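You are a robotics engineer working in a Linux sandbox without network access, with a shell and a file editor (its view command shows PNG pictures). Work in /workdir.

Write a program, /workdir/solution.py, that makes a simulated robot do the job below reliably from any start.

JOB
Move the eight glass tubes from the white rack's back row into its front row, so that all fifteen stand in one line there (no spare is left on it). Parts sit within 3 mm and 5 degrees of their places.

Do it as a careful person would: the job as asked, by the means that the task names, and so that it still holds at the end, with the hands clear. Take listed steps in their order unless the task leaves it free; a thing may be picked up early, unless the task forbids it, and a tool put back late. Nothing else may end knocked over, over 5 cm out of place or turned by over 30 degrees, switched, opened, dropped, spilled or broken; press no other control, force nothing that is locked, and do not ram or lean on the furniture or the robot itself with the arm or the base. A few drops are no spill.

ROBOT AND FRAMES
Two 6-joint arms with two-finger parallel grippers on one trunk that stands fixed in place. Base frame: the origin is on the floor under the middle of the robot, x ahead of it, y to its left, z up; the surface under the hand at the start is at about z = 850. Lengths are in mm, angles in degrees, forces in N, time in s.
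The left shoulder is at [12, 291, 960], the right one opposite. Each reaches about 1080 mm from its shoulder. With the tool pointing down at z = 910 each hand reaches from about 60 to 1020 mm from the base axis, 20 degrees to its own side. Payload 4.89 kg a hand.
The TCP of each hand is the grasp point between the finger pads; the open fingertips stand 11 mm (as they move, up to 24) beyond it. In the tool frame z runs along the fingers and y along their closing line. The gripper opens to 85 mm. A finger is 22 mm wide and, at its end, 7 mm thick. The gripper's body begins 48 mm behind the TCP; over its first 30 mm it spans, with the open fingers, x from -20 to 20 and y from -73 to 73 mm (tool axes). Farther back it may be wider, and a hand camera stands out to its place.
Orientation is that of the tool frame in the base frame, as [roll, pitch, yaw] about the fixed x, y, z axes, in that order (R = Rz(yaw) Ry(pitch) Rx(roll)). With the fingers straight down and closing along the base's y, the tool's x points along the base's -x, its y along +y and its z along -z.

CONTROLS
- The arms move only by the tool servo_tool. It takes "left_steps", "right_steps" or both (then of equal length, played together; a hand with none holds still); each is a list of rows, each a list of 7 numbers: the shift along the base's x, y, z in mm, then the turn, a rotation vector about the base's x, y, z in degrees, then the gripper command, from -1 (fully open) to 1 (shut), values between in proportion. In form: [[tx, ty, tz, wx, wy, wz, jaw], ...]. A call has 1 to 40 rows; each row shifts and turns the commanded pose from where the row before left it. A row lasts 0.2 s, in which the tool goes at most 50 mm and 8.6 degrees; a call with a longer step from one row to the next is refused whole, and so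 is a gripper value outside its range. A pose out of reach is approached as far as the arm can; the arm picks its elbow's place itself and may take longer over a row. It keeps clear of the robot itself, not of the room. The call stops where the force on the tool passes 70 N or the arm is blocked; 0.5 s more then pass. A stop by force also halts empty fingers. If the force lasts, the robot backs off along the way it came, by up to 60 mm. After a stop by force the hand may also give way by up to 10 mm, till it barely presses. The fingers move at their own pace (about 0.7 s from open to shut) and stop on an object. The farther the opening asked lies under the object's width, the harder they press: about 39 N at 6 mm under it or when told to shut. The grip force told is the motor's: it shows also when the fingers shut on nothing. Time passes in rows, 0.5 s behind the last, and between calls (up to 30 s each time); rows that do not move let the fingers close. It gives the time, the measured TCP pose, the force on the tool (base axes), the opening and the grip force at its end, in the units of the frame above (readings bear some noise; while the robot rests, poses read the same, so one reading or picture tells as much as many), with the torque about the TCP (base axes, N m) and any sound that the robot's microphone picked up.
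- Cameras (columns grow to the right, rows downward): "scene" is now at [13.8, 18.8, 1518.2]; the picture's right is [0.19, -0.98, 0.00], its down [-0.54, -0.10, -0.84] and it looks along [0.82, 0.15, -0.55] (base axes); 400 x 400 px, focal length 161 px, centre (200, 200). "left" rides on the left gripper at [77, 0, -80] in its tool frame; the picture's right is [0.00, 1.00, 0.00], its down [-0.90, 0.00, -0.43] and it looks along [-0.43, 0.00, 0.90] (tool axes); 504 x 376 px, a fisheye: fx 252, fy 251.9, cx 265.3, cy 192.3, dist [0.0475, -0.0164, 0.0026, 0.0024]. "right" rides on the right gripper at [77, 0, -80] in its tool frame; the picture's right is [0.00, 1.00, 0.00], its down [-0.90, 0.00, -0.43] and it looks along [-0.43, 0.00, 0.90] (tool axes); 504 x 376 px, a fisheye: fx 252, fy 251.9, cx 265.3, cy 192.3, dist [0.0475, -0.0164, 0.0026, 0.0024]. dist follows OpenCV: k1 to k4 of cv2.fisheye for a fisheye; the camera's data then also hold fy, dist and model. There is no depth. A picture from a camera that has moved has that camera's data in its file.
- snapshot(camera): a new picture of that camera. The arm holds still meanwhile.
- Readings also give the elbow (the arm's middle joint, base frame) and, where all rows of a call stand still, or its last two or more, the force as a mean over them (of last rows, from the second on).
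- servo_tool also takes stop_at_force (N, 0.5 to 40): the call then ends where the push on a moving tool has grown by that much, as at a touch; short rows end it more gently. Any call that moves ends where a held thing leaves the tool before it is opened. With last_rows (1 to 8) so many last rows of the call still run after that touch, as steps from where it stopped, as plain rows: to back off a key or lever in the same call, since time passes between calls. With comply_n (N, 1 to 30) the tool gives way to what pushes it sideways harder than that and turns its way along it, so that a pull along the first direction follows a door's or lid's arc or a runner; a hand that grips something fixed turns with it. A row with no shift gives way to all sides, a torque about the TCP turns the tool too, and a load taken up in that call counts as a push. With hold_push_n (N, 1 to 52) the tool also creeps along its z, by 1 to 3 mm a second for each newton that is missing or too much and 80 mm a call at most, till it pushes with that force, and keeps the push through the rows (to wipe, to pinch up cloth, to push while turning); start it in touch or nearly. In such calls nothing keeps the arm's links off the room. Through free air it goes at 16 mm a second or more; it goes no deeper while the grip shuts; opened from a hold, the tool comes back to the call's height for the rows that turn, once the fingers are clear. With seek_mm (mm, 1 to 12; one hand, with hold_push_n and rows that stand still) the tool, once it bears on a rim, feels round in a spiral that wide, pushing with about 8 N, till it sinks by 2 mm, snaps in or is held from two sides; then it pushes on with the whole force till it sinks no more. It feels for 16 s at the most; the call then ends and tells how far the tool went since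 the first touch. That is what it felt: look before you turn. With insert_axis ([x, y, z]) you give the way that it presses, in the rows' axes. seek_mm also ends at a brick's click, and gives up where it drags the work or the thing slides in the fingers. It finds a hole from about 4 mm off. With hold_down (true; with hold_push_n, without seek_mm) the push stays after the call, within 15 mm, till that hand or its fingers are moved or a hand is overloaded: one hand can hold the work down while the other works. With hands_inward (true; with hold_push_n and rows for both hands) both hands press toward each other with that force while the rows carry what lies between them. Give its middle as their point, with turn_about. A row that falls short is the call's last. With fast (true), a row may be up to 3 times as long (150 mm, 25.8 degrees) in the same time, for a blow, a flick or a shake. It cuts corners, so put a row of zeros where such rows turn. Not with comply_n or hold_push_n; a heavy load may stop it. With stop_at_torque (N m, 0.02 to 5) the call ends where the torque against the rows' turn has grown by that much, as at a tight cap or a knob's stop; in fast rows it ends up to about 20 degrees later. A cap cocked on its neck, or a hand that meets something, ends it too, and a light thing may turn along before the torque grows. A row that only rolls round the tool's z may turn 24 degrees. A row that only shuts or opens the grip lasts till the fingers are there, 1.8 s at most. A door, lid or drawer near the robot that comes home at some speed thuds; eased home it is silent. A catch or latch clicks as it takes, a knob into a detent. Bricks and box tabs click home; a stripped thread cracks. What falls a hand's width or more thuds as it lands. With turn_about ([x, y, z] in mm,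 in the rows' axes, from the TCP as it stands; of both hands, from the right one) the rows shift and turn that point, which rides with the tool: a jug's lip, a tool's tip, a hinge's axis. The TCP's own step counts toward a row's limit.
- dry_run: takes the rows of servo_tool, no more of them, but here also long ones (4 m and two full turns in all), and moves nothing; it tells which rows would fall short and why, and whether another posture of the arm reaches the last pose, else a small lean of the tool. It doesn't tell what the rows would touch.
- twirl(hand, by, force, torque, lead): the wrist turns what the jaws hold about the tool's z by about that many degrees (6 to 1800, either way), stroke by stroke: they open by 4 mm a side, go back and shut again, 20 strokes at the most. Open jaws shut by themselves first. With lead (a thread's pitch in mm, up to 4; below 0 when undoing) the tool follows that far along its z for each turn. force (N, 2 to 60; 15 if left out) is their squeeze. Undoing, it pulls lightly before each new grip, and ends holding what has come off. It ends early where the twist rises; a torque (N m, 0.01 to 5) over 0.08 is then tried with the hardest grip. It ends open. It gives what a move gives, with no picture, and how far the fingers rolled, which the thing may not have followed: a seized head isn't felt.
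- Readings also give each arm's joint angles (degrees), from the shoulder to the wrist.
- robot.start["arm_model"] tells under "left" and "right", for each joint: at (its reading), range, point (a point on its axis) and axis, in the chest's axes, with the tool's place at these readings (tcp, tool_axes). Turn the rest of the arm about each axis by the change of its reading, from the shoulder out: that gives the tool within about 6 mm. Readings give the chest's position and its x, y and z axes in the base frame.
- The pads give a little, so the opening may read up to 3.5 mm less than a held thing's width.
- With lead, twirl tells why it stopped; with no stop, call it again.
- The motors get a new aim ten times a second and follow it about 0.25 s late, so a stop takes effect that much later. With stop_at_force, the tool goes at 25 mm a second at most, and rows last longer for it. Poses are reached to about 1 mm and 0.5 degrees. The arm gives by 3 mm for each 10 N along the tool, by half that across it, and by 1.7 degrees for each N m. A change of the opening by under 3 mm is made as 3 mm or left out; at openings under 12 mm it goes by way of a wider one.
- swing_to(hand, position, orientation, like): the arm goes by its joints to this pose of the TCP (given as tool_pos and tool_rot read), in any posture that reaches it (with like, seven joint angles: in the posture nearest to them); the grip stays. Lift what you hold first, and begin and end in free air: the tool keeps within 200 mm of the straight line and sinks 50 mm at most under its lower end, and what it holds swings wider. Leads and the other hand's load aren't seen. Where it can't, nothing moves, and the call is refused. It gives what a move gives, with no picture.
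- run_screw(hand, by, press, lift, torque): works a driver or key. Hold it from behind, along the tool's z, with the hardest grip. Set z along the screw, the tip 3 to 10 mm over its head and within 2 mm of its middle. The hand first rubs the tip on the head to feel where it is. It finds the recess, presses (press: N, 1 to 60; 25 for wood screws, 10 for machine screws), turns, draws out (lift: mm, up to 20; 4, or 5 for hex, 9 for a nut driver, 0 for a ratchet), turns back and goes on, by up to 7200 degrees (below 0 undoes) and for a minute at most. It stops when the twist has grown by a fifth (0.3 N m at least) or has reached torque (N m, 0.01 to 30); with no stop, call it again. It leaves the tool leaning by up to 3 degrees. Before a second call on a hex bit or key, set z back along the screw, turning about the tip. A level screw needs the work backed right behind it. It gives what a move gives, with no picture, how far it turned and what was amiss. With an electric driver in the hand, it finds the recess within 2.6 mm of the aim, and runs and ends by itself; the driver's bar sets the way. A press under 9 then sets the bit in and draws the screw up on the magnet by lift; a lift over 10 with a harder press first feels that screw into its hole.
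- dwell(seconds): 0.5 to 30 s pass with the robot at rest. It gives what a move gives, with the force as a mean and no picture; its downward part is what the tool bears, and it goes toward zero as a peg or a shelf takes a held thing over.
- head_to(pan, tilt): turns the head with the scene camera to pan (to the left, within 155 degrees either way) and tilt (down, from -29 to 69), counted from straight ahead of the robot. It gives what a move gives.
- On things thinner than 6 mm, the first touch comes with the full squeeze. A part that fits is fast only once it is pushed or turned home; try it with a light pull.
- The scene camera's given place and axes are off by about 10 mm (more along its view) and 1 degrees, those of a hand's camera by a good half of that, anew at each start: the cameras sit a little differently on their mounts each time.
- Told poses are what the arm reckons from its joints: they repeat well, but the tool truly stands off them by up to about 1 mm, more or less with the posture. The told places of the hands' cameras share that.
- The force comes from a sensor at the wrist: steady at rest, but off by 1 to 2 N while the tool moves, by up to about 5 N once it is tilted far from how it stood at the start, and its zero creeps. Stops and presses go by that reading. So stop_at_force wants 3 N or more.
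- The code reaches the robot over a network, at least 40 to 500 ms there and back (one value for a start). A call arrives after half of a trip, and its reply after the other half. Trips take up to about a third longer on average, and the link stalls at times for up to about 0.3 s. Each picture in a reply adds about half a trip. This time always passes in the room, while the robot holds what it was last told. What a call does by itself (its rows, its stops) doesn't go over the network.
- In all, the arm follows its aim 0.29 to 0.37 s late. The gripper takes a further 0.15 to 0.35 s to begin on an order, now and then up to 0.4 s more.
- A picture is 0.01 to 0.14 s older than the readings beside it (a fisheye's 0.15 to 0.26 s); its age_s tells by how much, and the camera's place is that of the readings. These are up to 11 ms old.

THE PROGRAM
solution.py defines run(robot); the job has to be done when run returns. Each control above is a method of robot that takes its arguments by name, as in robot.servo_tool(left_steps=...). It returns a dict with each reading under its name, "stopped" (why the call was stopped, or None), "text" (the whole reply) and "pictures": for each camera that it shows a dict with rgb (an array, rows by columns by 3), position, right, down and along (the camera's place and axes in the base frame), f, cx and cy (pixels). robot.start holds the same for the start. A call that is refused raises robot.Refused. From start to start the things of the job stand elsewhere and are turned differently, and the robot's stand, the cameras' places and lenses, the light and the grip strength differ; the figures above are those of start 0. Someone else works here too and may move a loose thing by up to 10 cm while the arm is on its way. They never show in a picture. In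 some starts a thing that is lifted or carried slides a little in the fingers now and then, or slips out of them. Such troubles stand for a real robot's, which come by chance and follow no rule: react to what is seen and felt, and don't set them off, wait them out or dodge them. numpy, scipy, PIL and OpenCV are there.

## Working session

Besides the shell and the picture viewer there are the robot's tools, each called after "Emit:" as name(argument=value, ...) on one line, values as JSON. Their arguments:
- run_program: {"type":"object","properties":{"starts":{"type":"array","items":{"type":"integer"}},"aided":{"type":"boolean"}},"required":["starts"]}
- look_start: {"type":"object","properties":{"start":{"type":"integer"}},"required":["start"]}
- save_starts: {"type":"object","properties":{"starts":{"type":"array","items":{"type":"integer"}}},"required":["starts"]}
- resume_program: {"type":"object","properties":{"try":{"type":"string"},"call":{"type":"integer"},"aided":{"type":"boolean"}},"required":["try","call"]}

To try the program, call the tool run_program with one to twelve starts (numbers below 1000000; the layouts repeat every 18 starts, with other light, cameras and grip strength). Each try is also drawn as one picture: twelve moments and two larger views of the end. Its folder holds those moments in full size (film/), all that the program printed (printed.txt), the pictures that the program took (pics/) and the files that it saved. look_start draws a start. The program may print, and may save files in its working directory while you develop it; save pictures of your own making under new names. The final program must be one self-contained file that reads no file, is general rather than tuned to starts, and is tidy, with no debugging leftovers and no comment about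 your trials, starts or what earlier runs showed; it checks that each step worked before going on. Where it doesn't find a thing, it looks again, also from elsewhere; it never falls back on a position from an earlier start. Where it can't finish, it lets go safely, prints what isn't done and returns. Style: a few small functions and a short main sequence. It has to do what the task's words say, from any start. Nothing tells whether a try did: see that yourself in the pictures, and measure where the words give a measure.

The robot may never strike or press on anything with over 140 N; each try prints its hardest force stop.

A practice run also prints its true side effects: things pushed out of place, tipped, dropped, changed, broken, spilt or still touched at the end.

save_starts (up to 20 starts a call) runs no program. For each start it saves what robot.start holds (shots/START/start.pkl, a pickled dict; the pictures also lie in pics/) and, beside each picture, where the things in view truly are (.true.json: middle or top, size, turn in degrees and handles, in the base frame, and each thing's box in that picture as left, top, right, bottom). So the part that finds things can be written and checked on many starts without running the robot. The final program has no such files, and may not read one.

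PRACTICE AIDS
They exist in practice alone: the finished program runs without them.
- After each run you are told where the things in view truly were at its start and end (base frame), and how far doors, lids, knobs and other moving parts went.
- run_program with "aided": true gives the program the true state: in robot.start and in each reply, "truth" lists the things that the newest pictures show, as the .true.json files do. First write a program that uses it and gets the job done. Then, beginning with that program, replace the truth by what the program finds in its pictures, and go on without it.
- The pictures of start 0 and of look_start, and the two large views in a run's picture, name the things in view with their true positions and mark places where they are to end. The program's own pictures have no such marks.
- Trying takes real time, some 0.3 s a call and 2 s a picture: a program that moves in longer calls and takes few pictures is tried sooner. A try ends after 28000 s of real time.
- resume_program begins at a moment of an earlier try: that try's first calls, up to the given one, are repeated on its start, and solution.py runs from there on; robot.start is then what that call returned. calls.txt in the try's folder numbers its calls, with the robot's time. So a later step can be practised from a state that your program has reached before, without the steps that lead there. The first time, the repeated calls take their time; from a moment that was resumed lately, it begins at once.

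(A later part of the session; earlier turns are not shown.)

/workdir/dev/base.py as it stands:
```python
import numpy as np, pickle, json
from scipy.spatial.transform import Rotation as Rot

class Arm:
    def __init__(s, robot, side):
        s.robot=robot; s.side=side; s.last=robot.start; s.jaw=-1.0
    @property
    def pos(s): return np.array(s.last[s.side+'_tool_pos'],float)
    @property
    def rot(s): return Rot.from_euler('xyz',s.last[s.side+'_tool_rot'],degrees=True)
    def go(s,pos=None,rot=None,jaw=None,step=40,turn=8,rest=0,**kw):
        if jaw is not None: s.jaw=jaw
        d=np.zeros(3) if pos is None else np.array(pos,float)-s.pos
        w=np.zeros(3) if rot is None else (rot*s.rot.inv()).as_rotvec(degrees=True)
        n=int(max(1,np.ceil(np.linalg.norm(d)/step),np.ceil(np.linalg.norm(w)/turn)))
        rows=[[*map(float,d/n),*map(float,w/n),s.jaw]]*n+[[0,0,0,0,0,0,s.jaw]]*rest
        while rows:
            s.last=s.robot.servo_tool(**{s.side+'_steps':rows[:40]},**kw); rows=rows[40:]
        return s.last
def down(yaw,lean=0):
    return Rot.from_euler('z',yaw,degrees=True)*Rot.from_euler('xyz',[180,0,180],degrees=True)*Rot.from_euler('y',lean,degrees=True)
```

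Emit:
run_program(starts=[1,2,3,4,5,7,9,10], aided=true)

```text
start 1: the program ran to its end; ended at 62 s after 44 calls; force stops 0; side effects: tube is still touched; picture: runs/005_start1/film.png
truly, at the start (base frame, mm): glass test tube middle [697.0, 57.0, 937.0], turned -90.0 degrees; glass test tube middle [697.0, 41.0, 937.0], turned -90.0 degrees; glass test tube middle [697.0, 26.0, 937.0], turned -90.0 degrees; glass test tube middle [697.0, 11.0, 937.0], turned -90.0 degrees; glass test tube middle [697.0, -4.0, 937.0], turned -90.0 degrees; glass test tube middle [697.0, -20.0, 937.0], turned -90.0 degrees; glass test tube middle [697.0, -35.0, 937.0], turned -90.0 degrees; glass test tube middle [697.0, -50.0, 937.0], turned -90.0 degrees; glass test tube middle [632.0, -65.0, 937.0], turned -90.0 degrees; glass test tube middle [632.0, -80.0, 937.0], turned -90.0 degrees; glass test tube middle [632.0, -95.0, 937.0], turned -90.0 degrees; glass test tube middle [632.0, -111.0, 937.0], turned -90.0 degrees; glass test tube middle [632.0, -126.0, 937.0], turned -90.0 degrees; glass test tube middle [632.0, -141.0, 937.0], turned -90.0 degrees; glass test tube middle [633.0, -156.0, 937.0], turned -90.0 degrees; glass test tube middle [685.0, 497.0, 905.0], turned -85.0 degrees
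truly, at the end (base frame, mm): glass test tube middle [632.0, -50.0, 937.0], turned -90.0 degrees; glass test tube middle [632.0, -34.0, 937.0], turned -90.0 degrees; glass test tube middle [632.0, -19.0, 997.0], turned -89.0 degrees; glass test tube middle [697.0, 11.0, 937.0], turned -90.0 degrees; glass test tube middle [697.0, -4.0, 937.0], turned -90.0 degrees; glass test tube middle [697.0, -19.0, 937.0], turned -90.0 degrees; glass test tube middle [697.0, -34.0, 937.0], turned -90.0 degrees; glass test tube middle [697.0, -50.0, 937.0], turned -90.0 degrees; glass test tube middle [633.0, -65.0, 937.0], turned -90.0 degrees; glass test tube middle [633.0, -80.0, 937.0], turned -90.0 degrees; glass test tube middle [633.0, -95.0, 937.0], turned -90.0 degrees; glass test tube middle [633.0, -110.0, 937.0], turned -90.0 degrees; glass test tube middle [633.0, -126.0, 937.0], turned -90.0 degrees; glass test tube middle [633.0, -141.0, 937.0], turned -90.0 degrees; glass test tube middle [633.0, -156.0, 937.0], turned -90.0 degrees; glass test tube middle [685.0, 497.0, 905.0], turned -85.0 degrees
697.0 57.0 15 [697.0, 57.0, 937.0] [633.0, -156.0, 937.0]
lean 10 697.0 57.3
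0 15 [697.0, 57.0, 937.0] [633.0, -156.0, 937.0] [697.0, 57.3]
  grip 14.7  [697.3, 62.9, 997.0] [0.2, -0.1, 0.8] 11.7 34.1 [] 
  lift 16.7  [697.3, 63.0, 1076.7] [0.0, -0.2, -0.3] 11.7 34.1 [([-0.0, -6.0, -60.0], 1)] 
  mid 17.9  [665.4, 63.6, 1076.5] [0.5, -1.0, 0.7] 11.7 34.0 [([-0.0, -7.0, -60.0], 1)] 
  mid 19.8  [664.8, -42.8, 1076.6] [0.3, -0.7, 0.5] 11.7 34.2 [([-1.0, -6.0, -60.0], 1)] 
  over 21.0  [631.7, -43.3, 1076.3] [0.6, -0.5, 0.4] 11.7 34.3 [([-1.0, -7.0, -59.0], 1)] 
  in 25.9  [631.6, -43.2, 998.5] [0.4, -0.2, 0.7] 11.7 33.8 [] 
  open 27.7  [631.7, -43.2, 998.4] [0.5, -0.4, 0.9] 26.0 0.0 [] 
1 15 [697.0, 42.0, 937.0] [633.0, -156.0, 937.0] [697.0, 42.099999999999994]
  grip 34.3  [697.3, 47.9, 986.0] [-0.4, -0.3, 1.7] 11.7 33.7 [] 
  lift 36.4  [696.9, 48.0, 1065.8] [0.3, -0.3, 0.7] 11.7 33.8 [([0.0, -6.0, -49.0], 1)] 
  mid 37.7  [664.9, 48.9, 1065.5] [0.4, -0.3, 0.6] 11.7 34.0 [([0.0, -6.0, -48.0], 0)] 
  mid 39.1  [665.6, -28.6, 1065.1] [0.2, -0.6, 0.5] 11.7 33.6 [([0.0, -6.0, -49.0], 1)] 
  over 40.4  [631.3, -27.5, 1066.0] [0.8, -0.9, 0.7] 11.7 33.8 [([1.0, -6.0, -49.0], 1)] 
  in 45.2  [632.0, -28.0, 986.1] [0.6, -0.4, 2.3] 11.7 33.7 [] 
  open 47.2  [632.0, -28.0, 986.1] [0.5, -0.4, 1.5] 25.5 0.1 [] 
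2 15 [697.0, 26.0, 937.0] [633.0, -156.0, 937.0] [697.0, 26.9]
  grip 54.2  [696.9, 32.4, 985.5] [0.4, -0.4, 1.2] 11.7 33.9 [] 
  lift 56.2  [696.6, 32.4, 1065.4] [0.5, -0.4, -0.1] 11.7 33.3 [([-1.0, -5.0, -47.0], 0)] 
  mid 57.3  [665.1, 32.8, 1065.1] [0.4, -0.7, 1.1] 11.7 33.7 [([-0.0, -6.0, -48.0], 0)] 
  mid 58.6  [665.0, -13.0, 1065.8] [0.4, 0.1, 0.5] 11.7 33.5 [([0.0, -6.0, -48.0], 0)] 
  over 59.9  [631.9, -12.1, 1065.9] [0.4, -0.2, 0.3] 11.7 33.5 [([0.0, -6.0, -48.0], 1)] 
  in 62.0 stopped in row 7 (left hand): the force on the tool changed by as much [632.1, -12.3, 1044.9] [0.0, -0.6, 1.6] 11.7 33.6 [([-0.0, -7.0, -48.0], 0)] 
BLOCKED

start 2: the program ran to its end; ended at 93 s after 57 calls; force stops 0; side effects: tube is still touched; picture: runs/005_start2/film.png
truly, at the start (base frame, mm): glass test tube middle [847.0, 6.0, 937.0], turned -90.0 degrees; glass test tube middle [847.0, -9.0, 937.0], turned -90.0 degrees; glass test tube middle [847.0, -24.0, 937.0], turned -90.0 degrees; glass test tube middle [847.0, -39.0, 937.0], turned -90.0 degrees; glass test tube middle [847.0, -54.0, 937.0], turned -90.0 degrees; glass test tube middle [847.0, -70.0, 937.0], turned -90.0 degrees; glass test tube middle [847.0, -85.0, 937.0], turned -90.0 degrees; glass test tube middle [782.0, -115.0, 937.0], turned -90.0 degrees; glass test tube middle [782.0, -131.0, 937.0], turned -90.0 degrees; glass test tube middle [782.0, -146.0, 937.0], turned -90.0 degrees; glass test tube middle [782.0, -161.0, 937.0], turned -90.0 degrees; glass test tube middle [782.0, -176.0, 937.0], turned -90.0 degrees; glass test tube middle [782.0, -192.0, 937.0], turned -90.0 degrees; glass test tube middle [782.0, -206.0, 937.0], turned -90.0 degrees;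 glass test tube middle [846.0, 368.0, 905.0], turned -64.0 degrees; tube stopper middle [812.0, 381.0, 957.0], turned -64.0 degrees
truly, at the end (base frame, mm): glass test tube middle [782.0, -100.0, 937.0], turned -90.0 degrees; glass test tube middle [782.0, -85.0, 937.0], turned -90.0 degrees; glass test tube middle [782.0, -70.0, 937.0], turned -90.0 degrees; glass test tube middle [781.0, -55.0, 997.0], turned -90.0 degrees; glass test tube middle [847.0, -54.0, 937.0], turned -90.0 degrees; glass test tube middle [847.0, -70.0, 937.0], turned -90.0 degrees; glass test tube middle [847.0, -85.0, 937.0], turned -90.0 degrees; glass test tube middle [847.0, -100.0, 937.0], turned -90.0 degrees; glass test tube middle [782.0, -115.0, 937.0], turned -90.0 degrees; glass test tube middle [782.0, -130.0, 937.0], turned -90.0 degrees; glass test tube middle [782.0, -146.0, 937.0], turned -90.0 degrees; glass test tube middle [782.0, -161.0, 937.0], turned -90.0 degrees; glass test tube middle [782.0, -176.0, 937.0], turned -90.0 degrees; glass test tube middle [782.0, -192.0, 937.0], turned -90.0 degrees; glass test tube middle [782.0, -206.0, 937.0], turned -90.0 degrees; glass test tube middle [823.0, 415.0, 905.0], turned -64.0 degrees
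.0] [-0.3, 0.2, 1.9] 11.5 26.3 [] 
  lift 20.3  [846.8, 21.1, 1070.6] [-0.8, -0.4, 0.5] 11.5 25.7 [([-1.0, -15.0, -54.0], 0)] 
  mid 21.6  [815.0, 21.1, 1071.7] [-0.3, -0.2, 1.4] 11.5 25.9 [([-1.0, -15.0, -54.0], 1)] 
  mid 23.7  [815.1, -84.8, 1071.3] [-0.6, 0.4, 0.9] 11.5 26.3 [([-0.0, -15.0, -53.0], 1)] 
  over 25.2  [781.7, -85.6, 1070.9] [-0.1, -0.4, 1.2] 11.5 25.6 [([-1.0, -14.0, -54.0], 0)] 
  in 30.7  [782.2, -86.0, 993.5] [-0.3, 0.1, 1.1] 11.5 25.7 [([-1.0, -15.0, -54.0], 1)] 
  open 32.8  [782.2, -86.0, 993.4] [-0.2, -0.1, 1.2] 26.0 0.1 [] 
1 15 [847.0, -9.0, 937.0] [782.0, -206.0, 937.0] [847.0, -8.899999999999999]
  grip 40.3  [847.2, 6.1, 984.9] [-0.3, -0.5, 2.2] 11.5 25.3 [] 
  lift 42.6  [847.4, 5.8, 1065.1] [-1.1, -0.9, 0.4] 11.5 25.7 [([-0.0, -15.0, -48.0], 1)] 
  mid 43.9  [814.5, 6.0, 1065.4] [0.2, -0.5, 1.0] 11.5 26.2 [([-0.0, -15.0, -47.0], 0)] 
  mid 45.5  [815.5, -70.2, 1064.9] [-0.4, 0.6, 0.5] 11.5 25.6 [([-0.0, -15.0, -48.0], 1)] 
  over 47.0  [781.7, -70.0, 1066.2] [0.2, -0.8, 0.5] 11.5 25.7 [([-1.0, -14.0, -47.0], 0)] 
  in 52.3  [782.0, -70.2, 985.7] [0.1, -0.5, 1.0] 11.5 26.2 [] 
  open 54.3  [782.0, -70.2, 985.7] [0.2, -0.1, 1.3] 26.0 0.1 [] 
2 15 [847.0, -24.0, 937.0] [782.0, -206.0, 937.0] [847.0, -24.099999999999998]
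  grip 62.0  [847.1, -9.0, 985.4] [-0.1, 0.0, 2.0] 11.5 25.9 [] 
  lift 64.3  [847.1, -8.8, 1065.3] [-0.3, -0.3, 0.9] 11.5 25.9 [([-0.0, -15.0, -48.0], 0)] 
  mid 65.6  [814.8, -9.8, 1065.1] [-0.4, -0.8, 1.2] 11.5 26.1 [([-1.0, -14.0, -48.0], 0)] 
  mid 67.0  [815.2, -54.8, 1065.6] [-0.5, 0.2, 1.0] 11.5 25.5 [([-0.0, -14.0, -49.0], 0)] 
  over 68.5  [781.7, -54.9, 1066.0] [0.0, -0.5, 0.9] 11.5 25.4 [([-1.0, -15.0, -48.0], 1)] 
  in 73.7  [782.0, -54.5, 985.6] [-0.1, -0.5, 1.9] 11.5 26.1 [] 
  open 75.9  [782.0, -54.5, 985.7] [0.2, -0.9, 1.7] 26.0 0.1 [] 
3 15 [847.0, -39.0, 937.0] [782.0, -206.0, 937.0] [847.0, -39.3]
  grip 83.1  [847.1, -24.6, 986.0] [-0.1, -0.1, 1.5] 11.5 25.6 [] 
  lift 85.4  [847.3, -24.4, 1065.1] [-0.3, 0.1, 0.8] 11.5 25.5 [([-0.0, -15.0, -48.0], 1)] 
  mid 86.7  [815.2, -25.1, 1066.6] [-0.2, -0.6, 1.2] 11.5 26.2 [([-0.0, -15.0, -49.0], 1)] 
  mid 87.8  [815.2, -38.9, 1064.7] [-0.4, -0.5, 1.3] 11.5 26.3 [([-1.0, -15.0, -49.0], 1)] 
  over 89.3  [782.0, -39.8, 1066.0] [-0.3, -0.3, 1.1] 11.5 25.9 [([0.0, -15.0, -48.0], 1)] 
  in 92.1 stopped in row 8 (left hand): the force on the tool changed by as much [781.9, -39.7, 1045.2] [-0.8, -0.8, 2.5] 11.5 25.6 [([-1.0, -15.0, -48.0], 1)] 
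BLOCKED

start 3: the program ran to its end; ended at 92 s after 57 calls; force stops 0; side effects: tube is still touched; picture: runs/005_start3/film.png
truly, at the start (base frame, mm): glass test tube middle [747.0, 106.0, 937.0], turned -90.0 degrees; glass test tube middle [747.0, 91.0, 937.0], turned -90.0 degrees; glass test tube middle [747.0, 76.0, 937.0], turned -90.0 degrees; glass test tube middle [747.0, 61.0, 937.0], turned -90.0 degrees; glass test tube middle [747.0, 46.0, 937.0], turned -90.0 degrees; glass test tube middle [747.0, 30.0, 937.0], turned -90.0 degrees; glass test tube middle [747.0, 0.0, 937.0], turned -90.0 degrees; glass test tube middle [682.0, -15.0, 937.0], turned -90.0 degrees; glass test tube middle [682.0, -31.0, 937.0], turned -90.0 degrees; glass test tube middle [682.0, -46.0, 937.0], turned -90.0 degrees; glass test tube middle [682.0, -61.0, 937.0], turned -90.0 degrees; glass test tube middle [682.0, -76.0, 937.0], turned -90.0 degrees; glass test tube middle [682.0, -92.0, 937.0], turned -90.0 degrees; glass test tube middle [682.0, -106.0, 937.0], turned -90.0 degrees; glass test tube middle [783.0, 528.0, 905.0], turned -92.0 degrees; glass test tube middle [781.0, 476.0, 905.0], turned -92.0 degrees
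truly, at the end (base frame, mm): glass test tube middle [682.0, 0.0, 937.0], turned -91.0 degrees; glass test tube middle [683.0, 15.0, 937.0], turned -90.0 degrees; glass test tube middle [683.0, 30.0, 937.0], turned -90.0 degrees; glass test tube middle [682.0, 45.0, 997.0], turned -90.0 degrees; glass test tube middle [747.0, 46.0, 937.0], turned -90.0 degrees; glass test tube middle [747.0, 30.0, 937.0], turned -90.0 degrees; glass test tube middle [747.0, 15.0, 937.0], turned -90.0 degrees; glass test tube middle [747.0, 0.0, 937.0], turned -90.0 degrees; glass test tube middle [682.0, -15.0, 937.0], turned -90.0 degrees; glass test tube middle [682.0, -30.0, 937.0], turned -90.0 degrees; glass test tube middle [683.0, -46.0, 937.0], turned -90.0 degrees; glass test tube middle [683.0, -61.0, 937.0], turned -90.0 degrees; glass test tube middle [683.0, -76.0, 937.0], turned -90.0 degrees; glass test tube middle [683.0, -91.0, 937.0], turned -90.0 degrees; glass test tube middle [683.0, -107.0, 937.0], turned -90.0 degrees; glass test tube middle [783.0, 528.0, 905.0], turned -92.0 degrees
0, 937.0] [747.0, 106.3]
  grip 17.0  [747.0, 112.3, 996.9] [-1.7, 0.4, 0.3] 11.5 36.5 [] 
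  lift 19.3  [747.1, 112.6, 1076.4] [-0.2, -0.2, -0.8] 11.5 36.7 [([-0.0, -6.0, -59.0], 1)] 
  mid 20.6  [714.9, 112.2, 1076.3] [-0.4, -0.4, -0.1] 11.5 36.2 [([-1.0, -5.0, -59.0], 1)] 
  mid 22.6  [714.7, 5.9, 1077.0] [-1.3, -0.3, 0.0] 11.5 36.7 [([0.0, -6.0, -59.0], 1)] 
  over 24.1  [682.0, 5.6, 1076.9] [-0.7, 0.1, -0.4] 11.5 36.3 [([0.0, -6.0, -60.0], 1)] 
  in 29.5  [682.1, 5.8, 996.9] [-0.7, 0.5, 0.6] 11.5 37.1 [] 
  open 31.5  [682.5, 5.8, 997.0] [-0.9, -0.4, 0.7] 25.5 0.0 [] 
1 15 [747.0, 91.0, 937.0] [682.0, -106.0, 937.0] [747.0, 91.1]
  grip 39.2  [746.6, 96.9, 985.9] [-1.2, -0.6, 0.3] 11.5 36.4 [] 
  lift 41.5  [746.4, 97.1, 1065.3] [-1.4, -0.3, -0.5] 11.5 36.5 [([-0.0, -6.0, -48.0], 1)] 
  mid 42.7  [715.3, 96.8, 1065.4] [-0.7, -0.6, 0.0] 11.5 36.7 [([-0.0, -6.0, -48.0], 0)] 
  mid 44.4  [714.2, 21.3, 1065.6] [-1.2, 0.4, -1.0] 11.5 36.6 [([-0.0, -5.0, -47.0], 1)] 
  over 45.8  [682.5, 20.9, 1065.6] [-0.2, -0.3, 0.3] 11.5 36.9 [([0.0, -6.0, -47.0], 1)] 
  in 51.0  [682.2, 20.6, 985.4] [-0.8, -1.2, 0.6] 11.5 36.9 [] 
  open 53.4  [682.3, 20.6, 985.4] [-0.1, -0.8, 0.7] 25.5 0.2 [] 
2 15 [747.0, 76.0, 937.0] [683.0, -107.0, 937.0] [747.0, 75.9]
  grip 61.1  [746.8, 81.4, 985.5] [-0.6, -0.4, -0.1] 11.5 37.0 [] 
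  lift 63.4  [746.8, 81.3, 1065.3] [-0.2, -0.5, -0.6] 11.5 36.4 [([0.0, -5.0, -48.0], 1)] 
  mid 64.9  [715.3, 82.8, 1065.8] [0.0, -0.9, 0.0] 11.5 36.6 [([-0.0, -6.0, -48.0], 1)] 
  mid 66.3  [714.4, 35.8, 1065.7] [-0.6, -0.3, -0.1] 11.5 37.2 [([-0.0, -6.0, -48.0], 0)] 
  over 67.8  [682.3, 36.3, 1065.1] [0.1, 0.0, -0.7] 11.5 36.5 [([-0.0, -5.0, -48.0], 1)] 
  in 72.9  [682.6, 36.0, 987.5] [-0.6, -0.8, -0.1] 11.5 36.9 [([0.0, -5.0, -48.0], 1)] 
  open 75.0  [682.6, 36.0, 987.5] [-0.5, -0.6, 0.2] 25.5 0.0 [] 
3 15 [747.0, 61.0, 937.0] [683.0, -107.0, 937.0] [747.0, 60.7]
  grip 82.7  [747.2, 67.1, 986.1] [-1.2, -0.7, 0.1] 11.5 36.9 [] 
  lift 84.9  [747.3, 66.6, 1065.8] [0.0, -0.3, -1.1] 11.5 36.2 [([-0.0, -6.0, -49.0], 1)] 
  mid 86.2  [715.3, 66.9, 1065.5] [-0.3, 0.2, -0.5] 11.5 36.7 [([-0.0, -6.0, -48.0], 1)] 
  mid 87.2  [714.6, 51.9, 1065.4] [-0.7, -0.1, 0.0] 11.5 37.5 [([0.0, -6.0, -49.0], 1)] 
  over 88.7  [682.2, 51.6, 1065.8] [-1.0, -0.8, 0.0] 11.5 36.8 [([-0.0, -7.0, -49.0], 1)] 
  in 91.4 stopped in row 7 (left hand): the force on the tool changed by as much [682.9, 51.2, 1045.6] [-0.3, -0.2, 1.2] 11.5 36.7 [([-1.0, -6.0, -49.0], 1)] 
BLOCKED

start 4: the program ran to its end; ended at 178 s after 108 calls; force stops 0; side effects: none; picture: runs/005_start4/film.png
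truly, at the start (base frame, mm): glass test tube middle [797.0, 30.0, 937.0], turned -90.0 degrees; glass test tube middle [797.0, 15.0, 937.0], turned -90.0 degrees; glass test tube middle [797.0, 0.0, 937.0], turned -90.0 degrees; glass test tube middle [732.0, -15.0, 937.0], turned -90.0 degrees; glass test tube middle [732.0, -31.0, 937.0], turned -90.0 degrees; glass test tube middle [732.0, -46.0, 937.0], turned -90.0 degrees; glass test tube middle [732.0, -61.0, 937.0], turned -90.0 degrees; glass test tube middle [732.0, -76.0, 937.0], turned -90.0 degrees; glass test tube middle [732.0, -92.0, 937.0], turned -90.0 degrees; glass test tube middle [732.0, -106.0, 937.0], turned -90.0 degrees; glass test tube middle [785.0, 395.0, 905.0], turned -117.0 degrees; glass test tube middle [762.0, 348.0, 905.0], turned -117.0 degrees; tube stopper middle [752.0, 384.0, 957.0], turned -117.0 degrees; blank tube middle [716.0, 314.0, 905.0], turned -117.0 degrees; tube stopper middle [763.0, 407.0, 957.0], turned -117.0 degrees; sample tube middle [740.0, 360.0, 905.0], turned -117.0 degrees
truly, at the end (base frame, mm): glass test tube middle [732.0, 1.0, 937.0], turned -90.0 degrees; glass test tube middle [732.0, 16.0, 937.0], turned -90.0 degrees; glass test tube middle [732.0, 31.0, 937.0], turned -90.0 degrees; glass test tube middle [732.0, 46.0, 937.0], turned -90.0 degrees; glass test tube middle [732.0, 62.0, 937.0], turned -90.0 degrees; glass test tube middle [732.0, 76.0, 937.0], turned -90.0 degrees; glass test tube middle [732.0, 92.0, 937.0], turned -90.0 degrees; glass test tube middle [731.0, 107.0, 937.0], turned -90.0 degrees; glass test tube middle [732.0, -14.0, 937.0], turned -90.0 degrees; glass test tube middle [732.0, -29.0, 937.0], turned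 -90.0 degrees; glass test tube middle [732.0, -45.0, 937.0], turned -90.0 degrees; glass test tube middle [732.0, -60.0, 937.0], turned -90.0 degrees; glass test tube middle [732.0, -75.0, 937.0], turned -90.0 degrees; glass test tube middle [732.0, -90.0, 937.0], turned -90.0 degrees; glass test tube middle [732.0, -105.0, 937.0], turned -90.0 degrees; glass test tube middle [785.0, 395.0, 905.0], turned -117.0 degrees
 45.5]
  grip 100.6  [796.9, 52.0, 986.1] [-0.1, 0.2, 0.7] 11.6 37.7 [] 
  lift 102.8  [796.9, 51.9, 1065.2] [0.5, -0.5, -0.3] 11.6 37.7 [([-1.0, -6.0, -48.0], 1)] 
  mid 104.0  [765.3, 51.4, 1065.8] [0.7, -0.2, 0.1] 11.6 38.0 [([-0.0, -6.0, -48.0], 1)] 
  mid 105.0  [765.1, 66.6, 1065.8] [0.1, -0.6, 0.5] 11.6 38.0 [([-0.0, -7.0, -48.0], 1)] 
  over 106.4  [732.0, 66.6, 1065.9] [0.8, -0.3, 0.1] 11.6 37.6 [([0.0, -6.0, -48.0], 1)] 
  in 111.4  [732.1, 66.5, 985.9] [0.3, -0.6, 0.4] 11.6 37.9 [] 
  open 113.4  [732.2, 66.5, 986.0] [0.4, -0.9, 0.6] 25.6 0.1 [] 
5 15 [797.0, 31.0, 937.0] [732.0, -106.0, 937.0] [797.0, 30.299999999999997]
  grip 120.7  [797.5, 36.4, 985.8] [-0.1, 0.0, 1.0] 11.6 37.5 [] 
  lift 122.9  [797.4, 36.4, 1065.5] [0.3, -0.1, -0.3] 11.6 37.6 [([-0.0, -5.0, -48.0], 0)] 
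  mid 124.1  [764.5, 36.8, 1065.0] [0.2, 0.1, 0.1] 11.6 38.1 [([-0.0, -6.0, -48.0], 0)] 
  mid 125.5  [765.2, 81.3, 1066.0] [0.7, -0.6, 0.1] 11.6 37.9 [([-0.0, -5.0, -48.0], 0)] 
  over 126.9  [732.1, 81.8, 1065.4] [0.5, -0.6, 0.0] 11.6 37.9 [([-1.0, -6.0, -48.0], 1)] 
  in 131.9  [732.6, 81.8, 987.9] [0.0, -0.1, 1.1] 11.6 37.9 [] 
  open 133.9  [732.5, 81.8, 987.9] [0.2, -0.1, 0.6] 25.6 0.0 [] 
6 15 [797.0, 15.0, 937.0] [732.0, -106.0, 937.0] [797.0, 15.100000000000009]
  grip 141.4  [797.4, 21.0, 985.5] [0.0, -0.4, 1.0] 11.6 37.9 [] 
  lift 143.6  [797.5, 20.8, 1064.8] [0.2, -0.4, -0.7] 11.6 37.6 [([-0.0, -6.0, -48.0], 0)] 
  mid 144.8  [765.2, 21.6, 1065.8] [1.0, -0.5, -0.2] 11.6 37.6 [([-0.0, -6.0, -48.0], 0)] 
  mid 146.4  [764.8, 97.4, 1065.8] [-0.1, -0.3, -0.2] 11.6 38.1 [([-1.0, -5.0, -48.0], 0)] 
  over 147.8  [731.9, 97.2, 1065.5] [0.4, 0.1, 0.1] 11.6 37.5 [([-1.0, -6.0, -48.0], 1)] 
  in 153.1  [732.2, 97.1, 987.6] [0.4, -0.4, -0.1] 11.6 37.7 [([-0.0, -6.0, -48.0], 1)] 
  open 155.1  [732.1, 97.2, 987.7] [0.2, -0.6, 0.6] 25.6 0.1 [] 
7 15 [797.0, 0.0, 937.0] [732.0, -106.0, 937.0] [797.0, -0.09999999999999432]
  grip 162.3  [797.1, 6.5, 997.2] [0.6, -0.2, 0.6] 11.6 37.8 [] 
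  lift 164.5  [796.7, 6.5, 1076.3] [0.6, -0.2, -1.0] 11.6 37.9 [([-1.0, -6.0, -59.0], 0)] 
  mid 165.7  [765.1, 5.9, 1076.8] [0.2, 0.6, -0.2] 11.6 38.2 [([-1.0, -6.0, -60.0], 0)] 
  mid 167.7  [765.1, 112.8, 1077.1] [0.5, -0.6, -0.4] 11.6 38.2 [([-0.0, -7.0, -59.0], 0)] 
  over 169.1  [731.8, 111.2, 1076.6] [0.8, 0.1, -0.1] 11.6 37.9 [([0.0, -6.0, -60.0], 0)] 
  in 174.2  [731.8, 113.9, 998.7] [-0.2, -1.9, 0.7] 11.6 37.7 [] 
  open 176.4  [731.8, 113.9, 998.6] [-0.2, -0.1, -0.1] 25.6 0.0 []

start 5: the program ran to its end; ended at 103 s after 69 calls; force stops 0; side effects: tube is still touched; picture: runs/005_start5/film.png
truly, at the start (base frame, mm): glass test tube middle [847.0, 106.0, 937.0], turned -90.0 degrees; glass test tube middle [847.0, 91.0, 937.0], turned -90.0 degrees; glass test tube middle [847.0, 76.0, 937.0], turned -90.0 degrees; glass test tube middle [847.0, 61.0, 937.0], turned -90.0 degrees; glass test tube middle [847.0, 46.0, 937.0], turned -90.0 degrees; glass test tube middle [847.0, 30.0, 937.0], turned -90.0 degrees; glass test tube middle [847.0, 15.0, 937.0], turned -90.0 degrees; glass test tube middle [847.0, 0.0, 937.0], turned -90.0 degrees; glass test tube middle [782.0, -76.0, 937.0], turned -90.0 degrees; glass test tube middle [782.0, -92.0, 937.0], turned -90.0 degrees; glass test tube middle [782.0, -106.0, 937.0], turned -90.0 degrees; glass test tube middle [877.0, 366.0, 905.0], turned -99.0 degrees
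truly, at the end (base frame, mm): glass test tube middle [784.0, 0.0, 937.0], turned -91.0 degrees; glass test tube middle [784.0, 15.0, 937.0], turned -91.0 degrees; glass test tube middle [783.0, 31.0, 937.0], turned -90.0 degrees; glass test tube middle [783.0, 46.0, 937.0], turned -89.0 degrees; glass test tube middle [783.0, 60.0, 997.0], turned -90.0 degrees; glass test tube middle [849.0, 30.0, 937.0], turned -90.0 degrees; glass test tube middle [849.0, 15.0, 937.0], turned -90.0 degrees; glass test tube middle [849.0, 0.0, 937.0], turned -90.0 degrees; glass test tube middle [784.0, -15.0, 937.0], turned -90.0 degrees; glass test tube middle [784.0, -30.0, 937.0], turned -90.0 degrees; glass test tube middle [784.0, -45.0, 937.0], turned -90.0 degrees; glass test tube middle [783.0, -60.0, 937.0], turned -90.0 degrees; glass test tube middle [783.0, -76.0, 937.0], turned -91.0 degrees; glass test tube middle [783.0, -92.0, 937.0], turned -91.0 degrees; glass test tube middle [783.0, -107.0, 937.0], turned -91.0 degrees; glass test tube middle [885.0, 418.0, 905.0], turned -99.0 degrees
] [783.0, -106.0, 937.0] [847.0, 91.1]
  grip 36.8  [847.1, 101.9, 987.1] [-1.0, -1.6, 1.7] 11.5 33.9 [] 
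  lift 39.0  [847.3, 102.1, 1066.1] [-0.2, -1.5, 0.7] 11.5 33.8 [([-0.0, -11.0, -49.0], 1)] 
  mid 40.1  [815.2, 102.1, 1066.8] [-1.2, -1.3, 2.1] 11.5 34.1 [([1.0, -11.0, -50.0], 1)] 
  mid 41.6  [815.1, 26.2, 1066.5] [-0.6, -1.3, 1.9] 11.5 34.2 [([-0.0, -11.0, -50.0], 1)] 
  over 42.9  [781.0, 26.1, 1066.5] [-0.1, -2.0, 0.6] 11.5 33.5 [([0.0, -11.0, -50.0], 1)] 
  in 47.8  [783.5, 26.4, 987.0] [-0.9, -1.6, 1.9] 11.5 33.8 [] 
  open 49.7  [783.5, 26.4, 987.0] [-0.8, -1.6, 1.4] 25.5 0.0 [] 
2 15 [849.0, 76.0, 937.0] [783.0, -107.0, 937.0] [847.0, 75.9]
  grip 56.3  [847.6, 86.8, 986.8] [-0.5, -1.0, 2.5] 11.5 33.6 [] 
  lift 58.5  [847.9, 87.0, 1066.0] [-0.4, -2.0, 0.0] 11.5 33.9 [([0.0, -11.0, -49.0], 0)] 
  mid 59.7  [814.2, 87.1, 1067.3] [-0.9, -1.1, 1.3] 11.5 33.8 [([-0.0, -11.0, -49.0], 1)] 
  mid 61.0  [816.0, 41.5, 1065.9] [-0.8, -0.8, 1.2] 11.5 33.7 [([0.0, -12.0, -49.0], 0)] 
  over 62.3  [781.7, 41.7, 1066.6] [-0.7, -1.0, 1.0] 11.5 34.0 [([0.0, -11.0, -50.0], 0)] 
  in 67.2  [782.0, 40.9, 986.7] [-0.5, -2.7, 1.7] 11.5 33.6 [] 
  open 69.1  [781.9, 40.8, 986.7] [0.0, -2.7, 1.4] 25.5 0.3 [] 
3 15 [849.0, 61.0, 937.0] [783.0, -107.0, 937.0] [847.0, 60.7]
  grip 76.1  [847.6, 71.9, 987.3] [-0.5, -1.4, 1.7] 11.5 33.4 [] 
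  lift 78.2  [847.5, 72.0, 1066.4] [-0.4, -1.7, 0.8] 11.5 33.8 [([0.0, -11.0, -49.0], 0)] 
  mid 79.3  [815.2, 72.0, 1066.1] [-0.1, -1.7, 1.2] 11.5 34.0 [([1.0, -11.0, -49.0], 0)] 
  mid 80.3  [814.5, 56.5, 1066.7] [-0.1, -1.8, 1.4] 11.5 34.0 [([0.0, -12.0, -50.0], 0)] 
  over 81.6  [782.2, 56.2, 1066.5] [-0.3, -1.5, 1.4] 11.5 33.9 [([1.0, -11.0, -50.0], 0)] 
  in 86.6  [782.4, 56.2, 987.2] [-1.0, -2.0, 1.8] 11.5 33.4 [] 
  open 88.5  [782.4, 56.3, 987.2] [-1.3, -1.5, 1.4] 25.5 0.1 [] 
4 15 [849.0, 46.0, 937.0] [783.0, -107.0, 937.0] [847.0, 45.5]
  grip 94.9  [846.7, 57.1, 987.1] [-0.6, -1.5, 1.7] 11.5 33.7 [] 
  lift 97.0  [846.9, 57.3, 1066.1] [-0.2, -2.0, 2.1] 11.5 34.4 [([0.0, -12.0, -49.0], 1)] 
  mid 98.2  [815.1, 56.3, 1067.0] [0.2, -1.6, 1.0] 11.5 33.3 [([1.0, -12.0, -50.0], 1)] 
  mid 99.1  [815.1, 72.3, 1066.8] [-0.4, -1.8, 1.8] 11.5 33.7 [([1.0, -12.0, -50.0], 1)] 
  over 100.4  [781.9, 71.2, 1065.6] [-0.3, -1.8, 1.0] 11.5 34.1 [([1.0, -12.0, -50.0], 1)] 
  in 102.6 stopped in row 7 (left hand): the force on the tool changed by as much [781.8, 71.9, 1046.5] [-0.6, -1.2, 3.0] 11.5 34.0 [([1.0, -12.0, -50.0], 0)] 
BLOCKED

start 7: the program ran to its end; ended at 29 s after 20 calls; force stops 0; side effects: tube is still touched; picture: runs/005_start7/film.png
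truly, at the start (base frame, mm): glass test tube middle [797.0, 6.0, 937.0], turned -90.0 degrees; glass test tube middle [797.0, -9.0, 937.0], turned -90.0 degrees; glass test tube middle [797.0, -24.0, 937.0], turned -90.0 degrees; glass test tube middle [797.0, -39.0, 937.0], turned -90.0 degrees; glass test tube middle [797.0, -54.0, 937.0], turned -90.0 degrees; glass test tube middle [797.0, -70.0, 937.0], turned -90.0 degrees; glass test tube middle [797.0, -85.0, 937.0], turned -90.0 degrees; glass test tube middle [797.0, -100.0, 937.0], turned -90.0 degrees; glass test tube middle [732.0, -115.0, 937.0], turned -90.0 degrees; glass test tube middle [732.0, -131.0, 937.0], turned -90.0 degrees; glass test tube middle [732.0, -146.0, 937.0], turned -90.0 degrees; glass test tube middle [732.0, -161.0, 937.0], turned -90.0 degrees; glass test tube middle [732.0, -176.0, 937.0], turned -90.0 degrees; glass test tube middle [732.0, -192.0, 937.0], turned -90.0 degrees; glass test tube middle [732.0, -206.0, 937.0], turned -90.0 degrees; glass test tube middle [804.0, 362.0, 905.0], turned -82.0 degrees
truly, at the end (base frame, mm): glass test tube middle [732.0, -99.0, 997.0], turned -90.0 degrees; glass test tube middle [797.0, -9.0, 937.0], turned -90.0 degrees; glass test tube middle [797.0, -24.0, 937.0], turned -90.0 degrees; glass test tube middle [797.0, -39.0, 937.0], turned -90.0 degrees; glass test tube middle [797.0, -54.0, 937.0], turned -90.0 degrees; glass test tube middle [797.0, -70.0, 937.0], turned -90.0 degrees; glass test tube middle [797.0, -85.0, 937.0], turned -90.0 degrees; glass test tube middle [797.0, -100.0, 937.0], turned -90.0 degrees; glass test tube middle [732.0, -115.0, 937.0], turned -90.0 degrees; glass test tube middle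 [732.0, -131.0, 937.0], turned -90.0 degrees; glass test tube middle [732.0, -146.0, 937.0], turned -90.0 degrees; glass test tube middle [732.0, -161.0, 937.0], turned -90.0 degrees; glass test tube middle [732.0, -176.0, 937.0], turned -90.0 degrees; glass test tube middle [732.0, -192.0, 937.0], turned -90.0 degrees; glass test tube middle [732.0, -206.0, 937.0], turned -90.0 degrees; glass test tube middle [811.0, 311.0, 905.0], turned -82.0 degrees
797.0 6.0 15 [797.0, 6.0, 937.0] [732.0, -206.0, 937.0]
lean 25 797.0 6.3
0 15 [797.0, 6.0, 937.0] [732.0, -206.0, 937.0] [797.0, 6.3]
  grip 18.1  [796.6, 16.8, 994.5] [-0.9, -0.7, 0.4] 11.5 26.7 [] 
  lift 20.4  [797.0, 17.3, 1075.2] [-0.8, -0.8, -0.4] 11.5 27.2 [([0.0, -10.0, -57.0], 1)] 
  mid 21.7  [764.8, 17.3, 1074.6] [0.0, -0.7, -0.2] 11.5 27.3 [([-1.0, -10.0, -58.0], 1)] 
  mid 23.8  [765.2, -89.2, 1074.0] [-0.6, -0.5, -0.2] 11.5 26.9 [([-0.0, -11.0, -57.0], 1)] 
  over 25.4  [732.1, -88.5, 1074.9] [-0.3, -1.0, 0.0] 11.5 27.1 [([-0.0, -10.0, -57.0], 1)] 
  in 28.4 stopped in row 8 (left hand): the force on the tool changed by as much [731.9, -88.7, 1054.1] [-0.9, -0.7, 1.4] 11.5 27.0 [([0.0, -10.0, -57.0], 1)] 
BLOCKED

start 9: the program ran to its end; ended at 25 s after 20 calls; force stops 0; side effects: tube is still touched; picture: runs/005_start9/film.png
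truly, at the start (base frame, mm): glass test tube middle [847.0, 206.0, 937.0], turned -90.0 degrees; glass test tube middle [847.0, 191.0, 937.0], turned -90.0 degrees; glass test tube middle [847.0, 176.0, 937.0], turned -90.0 degrees; glass test tube middle [847.0, 161.0, 937.0], turned -90.0 degrees; glass test tube middle [847.0, 146.0, 937.0], turned -90.0 degrees; glass test tube middle [847.0, 130.0, 937.0], turned -90.0 degrees; glass test tube middle [847.0, 115.0, 937.0], turned -90.0 degrees; glass test tube middle [847.0, 100.0, 937.0], turned -90.0 degrees; glass test tube middle [782.0, 69.0, 937.0], turned -90.0 degrees; glass test tube middle [782.0, 54.0, 937.0], turned -90.0 degrees; glass test tube middle [782.0, 39.0, 937.0], turned -90.0 degrees; glass test tube middle [782.0, 24.0, 937.0], turned -90.0 degrees; glass test tube middle [782.0, 8.0, 937.0], turned -90.0 degrees; glass test tube middle [783.0, -6.0, 937.0], turned -90.0 degrees
truly, at the end (base frame, mm): glass test tube middle [781.0, 100.0, 997.0], turned -90.0 degrees; glass test tube middle [847.0, 191.0, 937.0], turned -90.0 degrees; glass test tube middle [847.0, 176.0, 937.0], turned -90.0 degrees; glass test tube middle [847.0, 161.0, 937.0], turned -90.0 degrees; glass test tube middle [847.0, 146.0, 937.0], turned -90.0 degrees; glass test tube middle [847.0, 130.0, 937.0], turned -90.0 degrees; glass test tube middle [847.0, 115.0, 937.0], turned -90.0 degrees; glass test tube middle [847.0, 100.0, 937.0], turned -90.0 degrees; glass test tube middle [782.0, 85.0, 937.0], turned -90.0 degrees; glass test tube middle [782.0, 69.0, 937.0], turned -90.0 degrees; glass test tube middle [782.0, 54.0, 937.0], turned -90.0 degrees; glass test tube middle [782.0, 39.0, 937.0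], turned -90.0 degrees; glass test tube middle [782.0, 24.0, 937.0], turned -90.0 degrees; glass test tube middle [782.0, 8.0, 937.0], turned -90.0 degrees; glass test tube middle [783.0, -6.0, 937.0], turned -90.0 degrees; glass test tube middle [875.0, 630.0, 905.0], turned -88.0 degrees
847.0 206.0 15 [847.0, 206.0, 937.0] [783.0, -6.0, 937.0]
lean 10 847.0 206.3
0 15 [847.0, 206.0, 937.0] [783.0, -6.0, 937.0] [847.0, 206.3]
  grip 16.3  [846.9, 212.3, 995.8] [-0.9, 0.1, 0.5] 11.6 31.4 [] 
  lift 18.4  [846.8, 212.3, 1075.8] [-0.1, -0.3, -0.3] 11.6 31.0 [([-1.0, -6.0, -59.0], 1)] 
  mid 19.4  [815.0, 212.4, 1076.7] [-0.3, -0.2, -0.6] 11.6 30.6 [([0.0, -5.0, -59.0], 0)] 
  mid 21.3  [815.2, 106.3, 1077.2] [-0.8, 0.6, -0.2] 11.6 30.8 [([-1.0, -6.0, -58.0], 0)] 
  over 22.6  [781.8, 106.3, 1076.2] [-0.1, 0.1, -0.5] 11.6 30.4 [([-1.0, -5.0, -58.0], 1)] 
  in 24.9 stopped in row 8 (left hand): the force on the tool changed by as much [782.1, 106.5, 1055.6] [-0.6, -0.5, 0.1] 11.6 30.7 [([-1.0, -6.0, -59.0], 0)] 
BLOCKED

start 10: the program ran to its end; ended at 33 s after 20 calls; force stops 0; side effects: tube is still touched; picture: runs/005_start10/film.png
truly, at the start (base frame, mm): glass test tube middle [847.0, 156.0, 937.0], turned -90.0 degrees; glass test tube middle [847.0, 141.0, 937.0], turned -90.0 degrees; glass test tube middle [847.0, 126.0, 937.0], turned -90.0 degrees; glass test tube middle [847.0, 111.0, 937.0], turned -90.0 degrees; glass test tube middle [847.0, 96.0, 937.0], turned -90.0 degrees; glass test tube middle [847.0, 80.0, 937.0], turned -90.0 degrees; glass test tube middle [847.0, 65.0, 937.0], turned -90.0 degrees; glass test tube middle [847.0, 50.0, 937.0], turned -90.0 degrees; glass test tube middle [782.0, 35.0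, 937.0], turned -90.0 degrees; glass test tube middle [782.0, 19.0, 937.0], turned -90.0 degrees; glass test tube middle [782.0, 4.0, 937.0], turned -90.0 degrees; glass test tube middle [782.0, -11.0, 937.0], turned -90.0 degrees; glass test tube middle [782.0, -26.0, 937.0], turned -90.0 degrees; glass test tube middle [782.0, -42.0, 937.0], turned -90.0 degrees; glass test tube middle [783.0, -56.0, 937.0], turned -90.0 degrees; blank tube middle [822.0, 431.0, 905.0], turned -106.0 degrees
truly, at the end (base frame, mm): glass test tube middle [781.0, 51.0, 997.0], turned -91.0 degrees; glass test tube middle [847.0, 141.0, 937.0], turned -90.0 degrees; glass test tube middle [847.0, 126.0, 937.0], turned -90.0 degrees; glass test tube middle [847.0, 111.0, 937.0], turned -90.0 degrees; glass test tube middle [847.0, 96.0, 937.0], turned -90.0 degrees; glass test tube middle [847.0, 80.0, 937.0], turned -90.0 degrees; glass test tube middle [847.0, 65.0, 937.0], turned -90.0 degrees; glass test tube middle [847.0, 50.0, 937.0], turned -90.0 degrees; glass test tube middle [782.0, 35.0, 937.0], turned -90.0 degrees; glass test tube middle [782.0, 19.0, 937.0], turned -90.0 degrees; glass test tube middle [782.0, 4.0, 937.0], turned -90.0 degrees; glass test tube middle [782.0, -11.0, 937.0], turned -90.0 degrees; glass test tube middle [782.0, -26.0, 937.0], turned -90.0 degrees; glass test tube middle [782.0, -42.0, 937.0], turned -90.0 degrees; glass test tube middle [782.0, -56.0, 937.0], turned -90.0 degrees; glass test tube middle [875.0, 523.0, 905.0], turned -106.0 degrees
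847.0 156.0 15 [847.0, 156.0, 937.0] [783.0, -56.0, 937.0]
lean 20 847.0 156.3
0 15 [847.0, 156.0, 937.0] [783.0, -56.0, 937.0] [847.0, 156.3]
  grip 20.5  [846.8, 165.3, 995.7] [-0.3, 0.7, 1.1] 11.6 21.5 [] 
  lift 22.9  [847.3, 165.1, 1075.1] [-0.6, 0.6, 0.9] 11.6 21.8 [([-1.0, -9.0, -58.0], 1)] 
  mid 24.3  [815.1, 167.0, 1075.9] [0.3, 0.7, 1.4] 11.6 22.0 [([-0.0, -9.0, -58.0], 1)] 
  mid 26.5  [815.3, 59.1, 1075.2] [-0.7, 1.3, 0.6] 11.6 21.3 [([-0.0, -9.0, -58.0], 1)] 
  over 28.1  [781.6, 59.7, 1075.9] [-0.1, 0.2, 0.5] 11.6 21.9 [([-1.0, -9.0, -58.0], 1)] 
  in 31.6 stopped in row 7 (left hand): the force on the tool changed by as much [781.5, 59.5, 1055.3] [0.4, -0.3, 1.6] 11.6 22.0 [([-0.0, -8.0, -58.0], 1)] 
BLOCKED
```

```bash
cd /workdir; cat dev/base.py > solution.py; cat >> solution.py <<'E'
def tubes(r): return [t for t in r['truth'] if 'glass' in t['name']]
def run(robot):
    T=[t['centre'] for t in tubes(robot.start) if t['centre'][2]>930]
    R=Arm(robot,'right'); L=Arm(robot,'left')
    log=[]
    def snap(cam,tag):
        r=robot.snapshot(camera=cam); r['tag']=tag; A=L if cam=='left' else R; r['state']={k:v for k,v in A.last.items() if k not in('pictures','truth')}; log.append(r); return r
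    R.go([450,-300,1150])
    L.go([650,50,1170],down(0,0),rest=2); r=snap('left','survey')
    T=[t['centre'] for t in tubes(r) if t['centre'][2]>930]
    xb=max(t[0] for t in T); y0=max(t[1] for t in T)+.3
    c=np.array([xb-32.5,y0-106.4,0])
    def look(A,tag,target,dist,rot):
        M=rot.as_matrix(); ax=M@[-0.43,0,0.903]
        A.go(np.array(target)-dist*ax-M@[77,0,-80],rot,rest=2); print(tag,A.pos); snap(A.side,tag)
    c[2]=953
    look(L,'front',c+[0,40,0],210,down(0,-12))
    look(L,'front2',c+[0,60,0],200,down(-30,-20))
    look(L,'side',c+[0,30,0],200,down(-90,-10))
    look(L,'side2',c+[0,20,0],230,down(-90,-30))
    L.jaw=0.4
    L.go(c+[0,100,80],down(-90,-25),rest=2); snap('left','work')
    L.go(c+[0,30,80],down(-90,-25),rest=2); snap('left','work')
    if abs(xb-847)<2 and abs(y0-56)<2:
        for d in [(0,0,0),(.3,0,0),(.3,0,0),(.3,0,0),(-.3,0,0),(-.3,0,0),(-.3,0,0),(0,.3,0),(0,.3,0),(0,.3,0),(0,-.3,0),(0,-.3,0),(0,-.3,0),(0,0,-5),(0,0,5),(-30,0,0),(0,0,0),(30,0,0),(0,0,0),(0,0,0)]:
            r=robot.servo_tool(left_steps=[[*d,0,0,0,0.4]]); print(d,r['t'],r['left_tool_pos'],r['left_tool_rot'],r['left_wrist_force'])
        L.last=r
    L.go(c+[0,100,120],down(-90,-25),rest=2)
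    R.go(c+[-32.5-120,40,90],down(0,-35),rest=2); snap('right','obs')
    R.go(c+[-32.5-120,40,70],down(0,-45),rest=2); snap('right','obs')
    R.go(c+[-32.5-90,40,70],down(0,-25),rest=2); snap('right','obs')
    pickle.dump(log,open('log.pkl','wb'))
E
```

```text
(no output)
```

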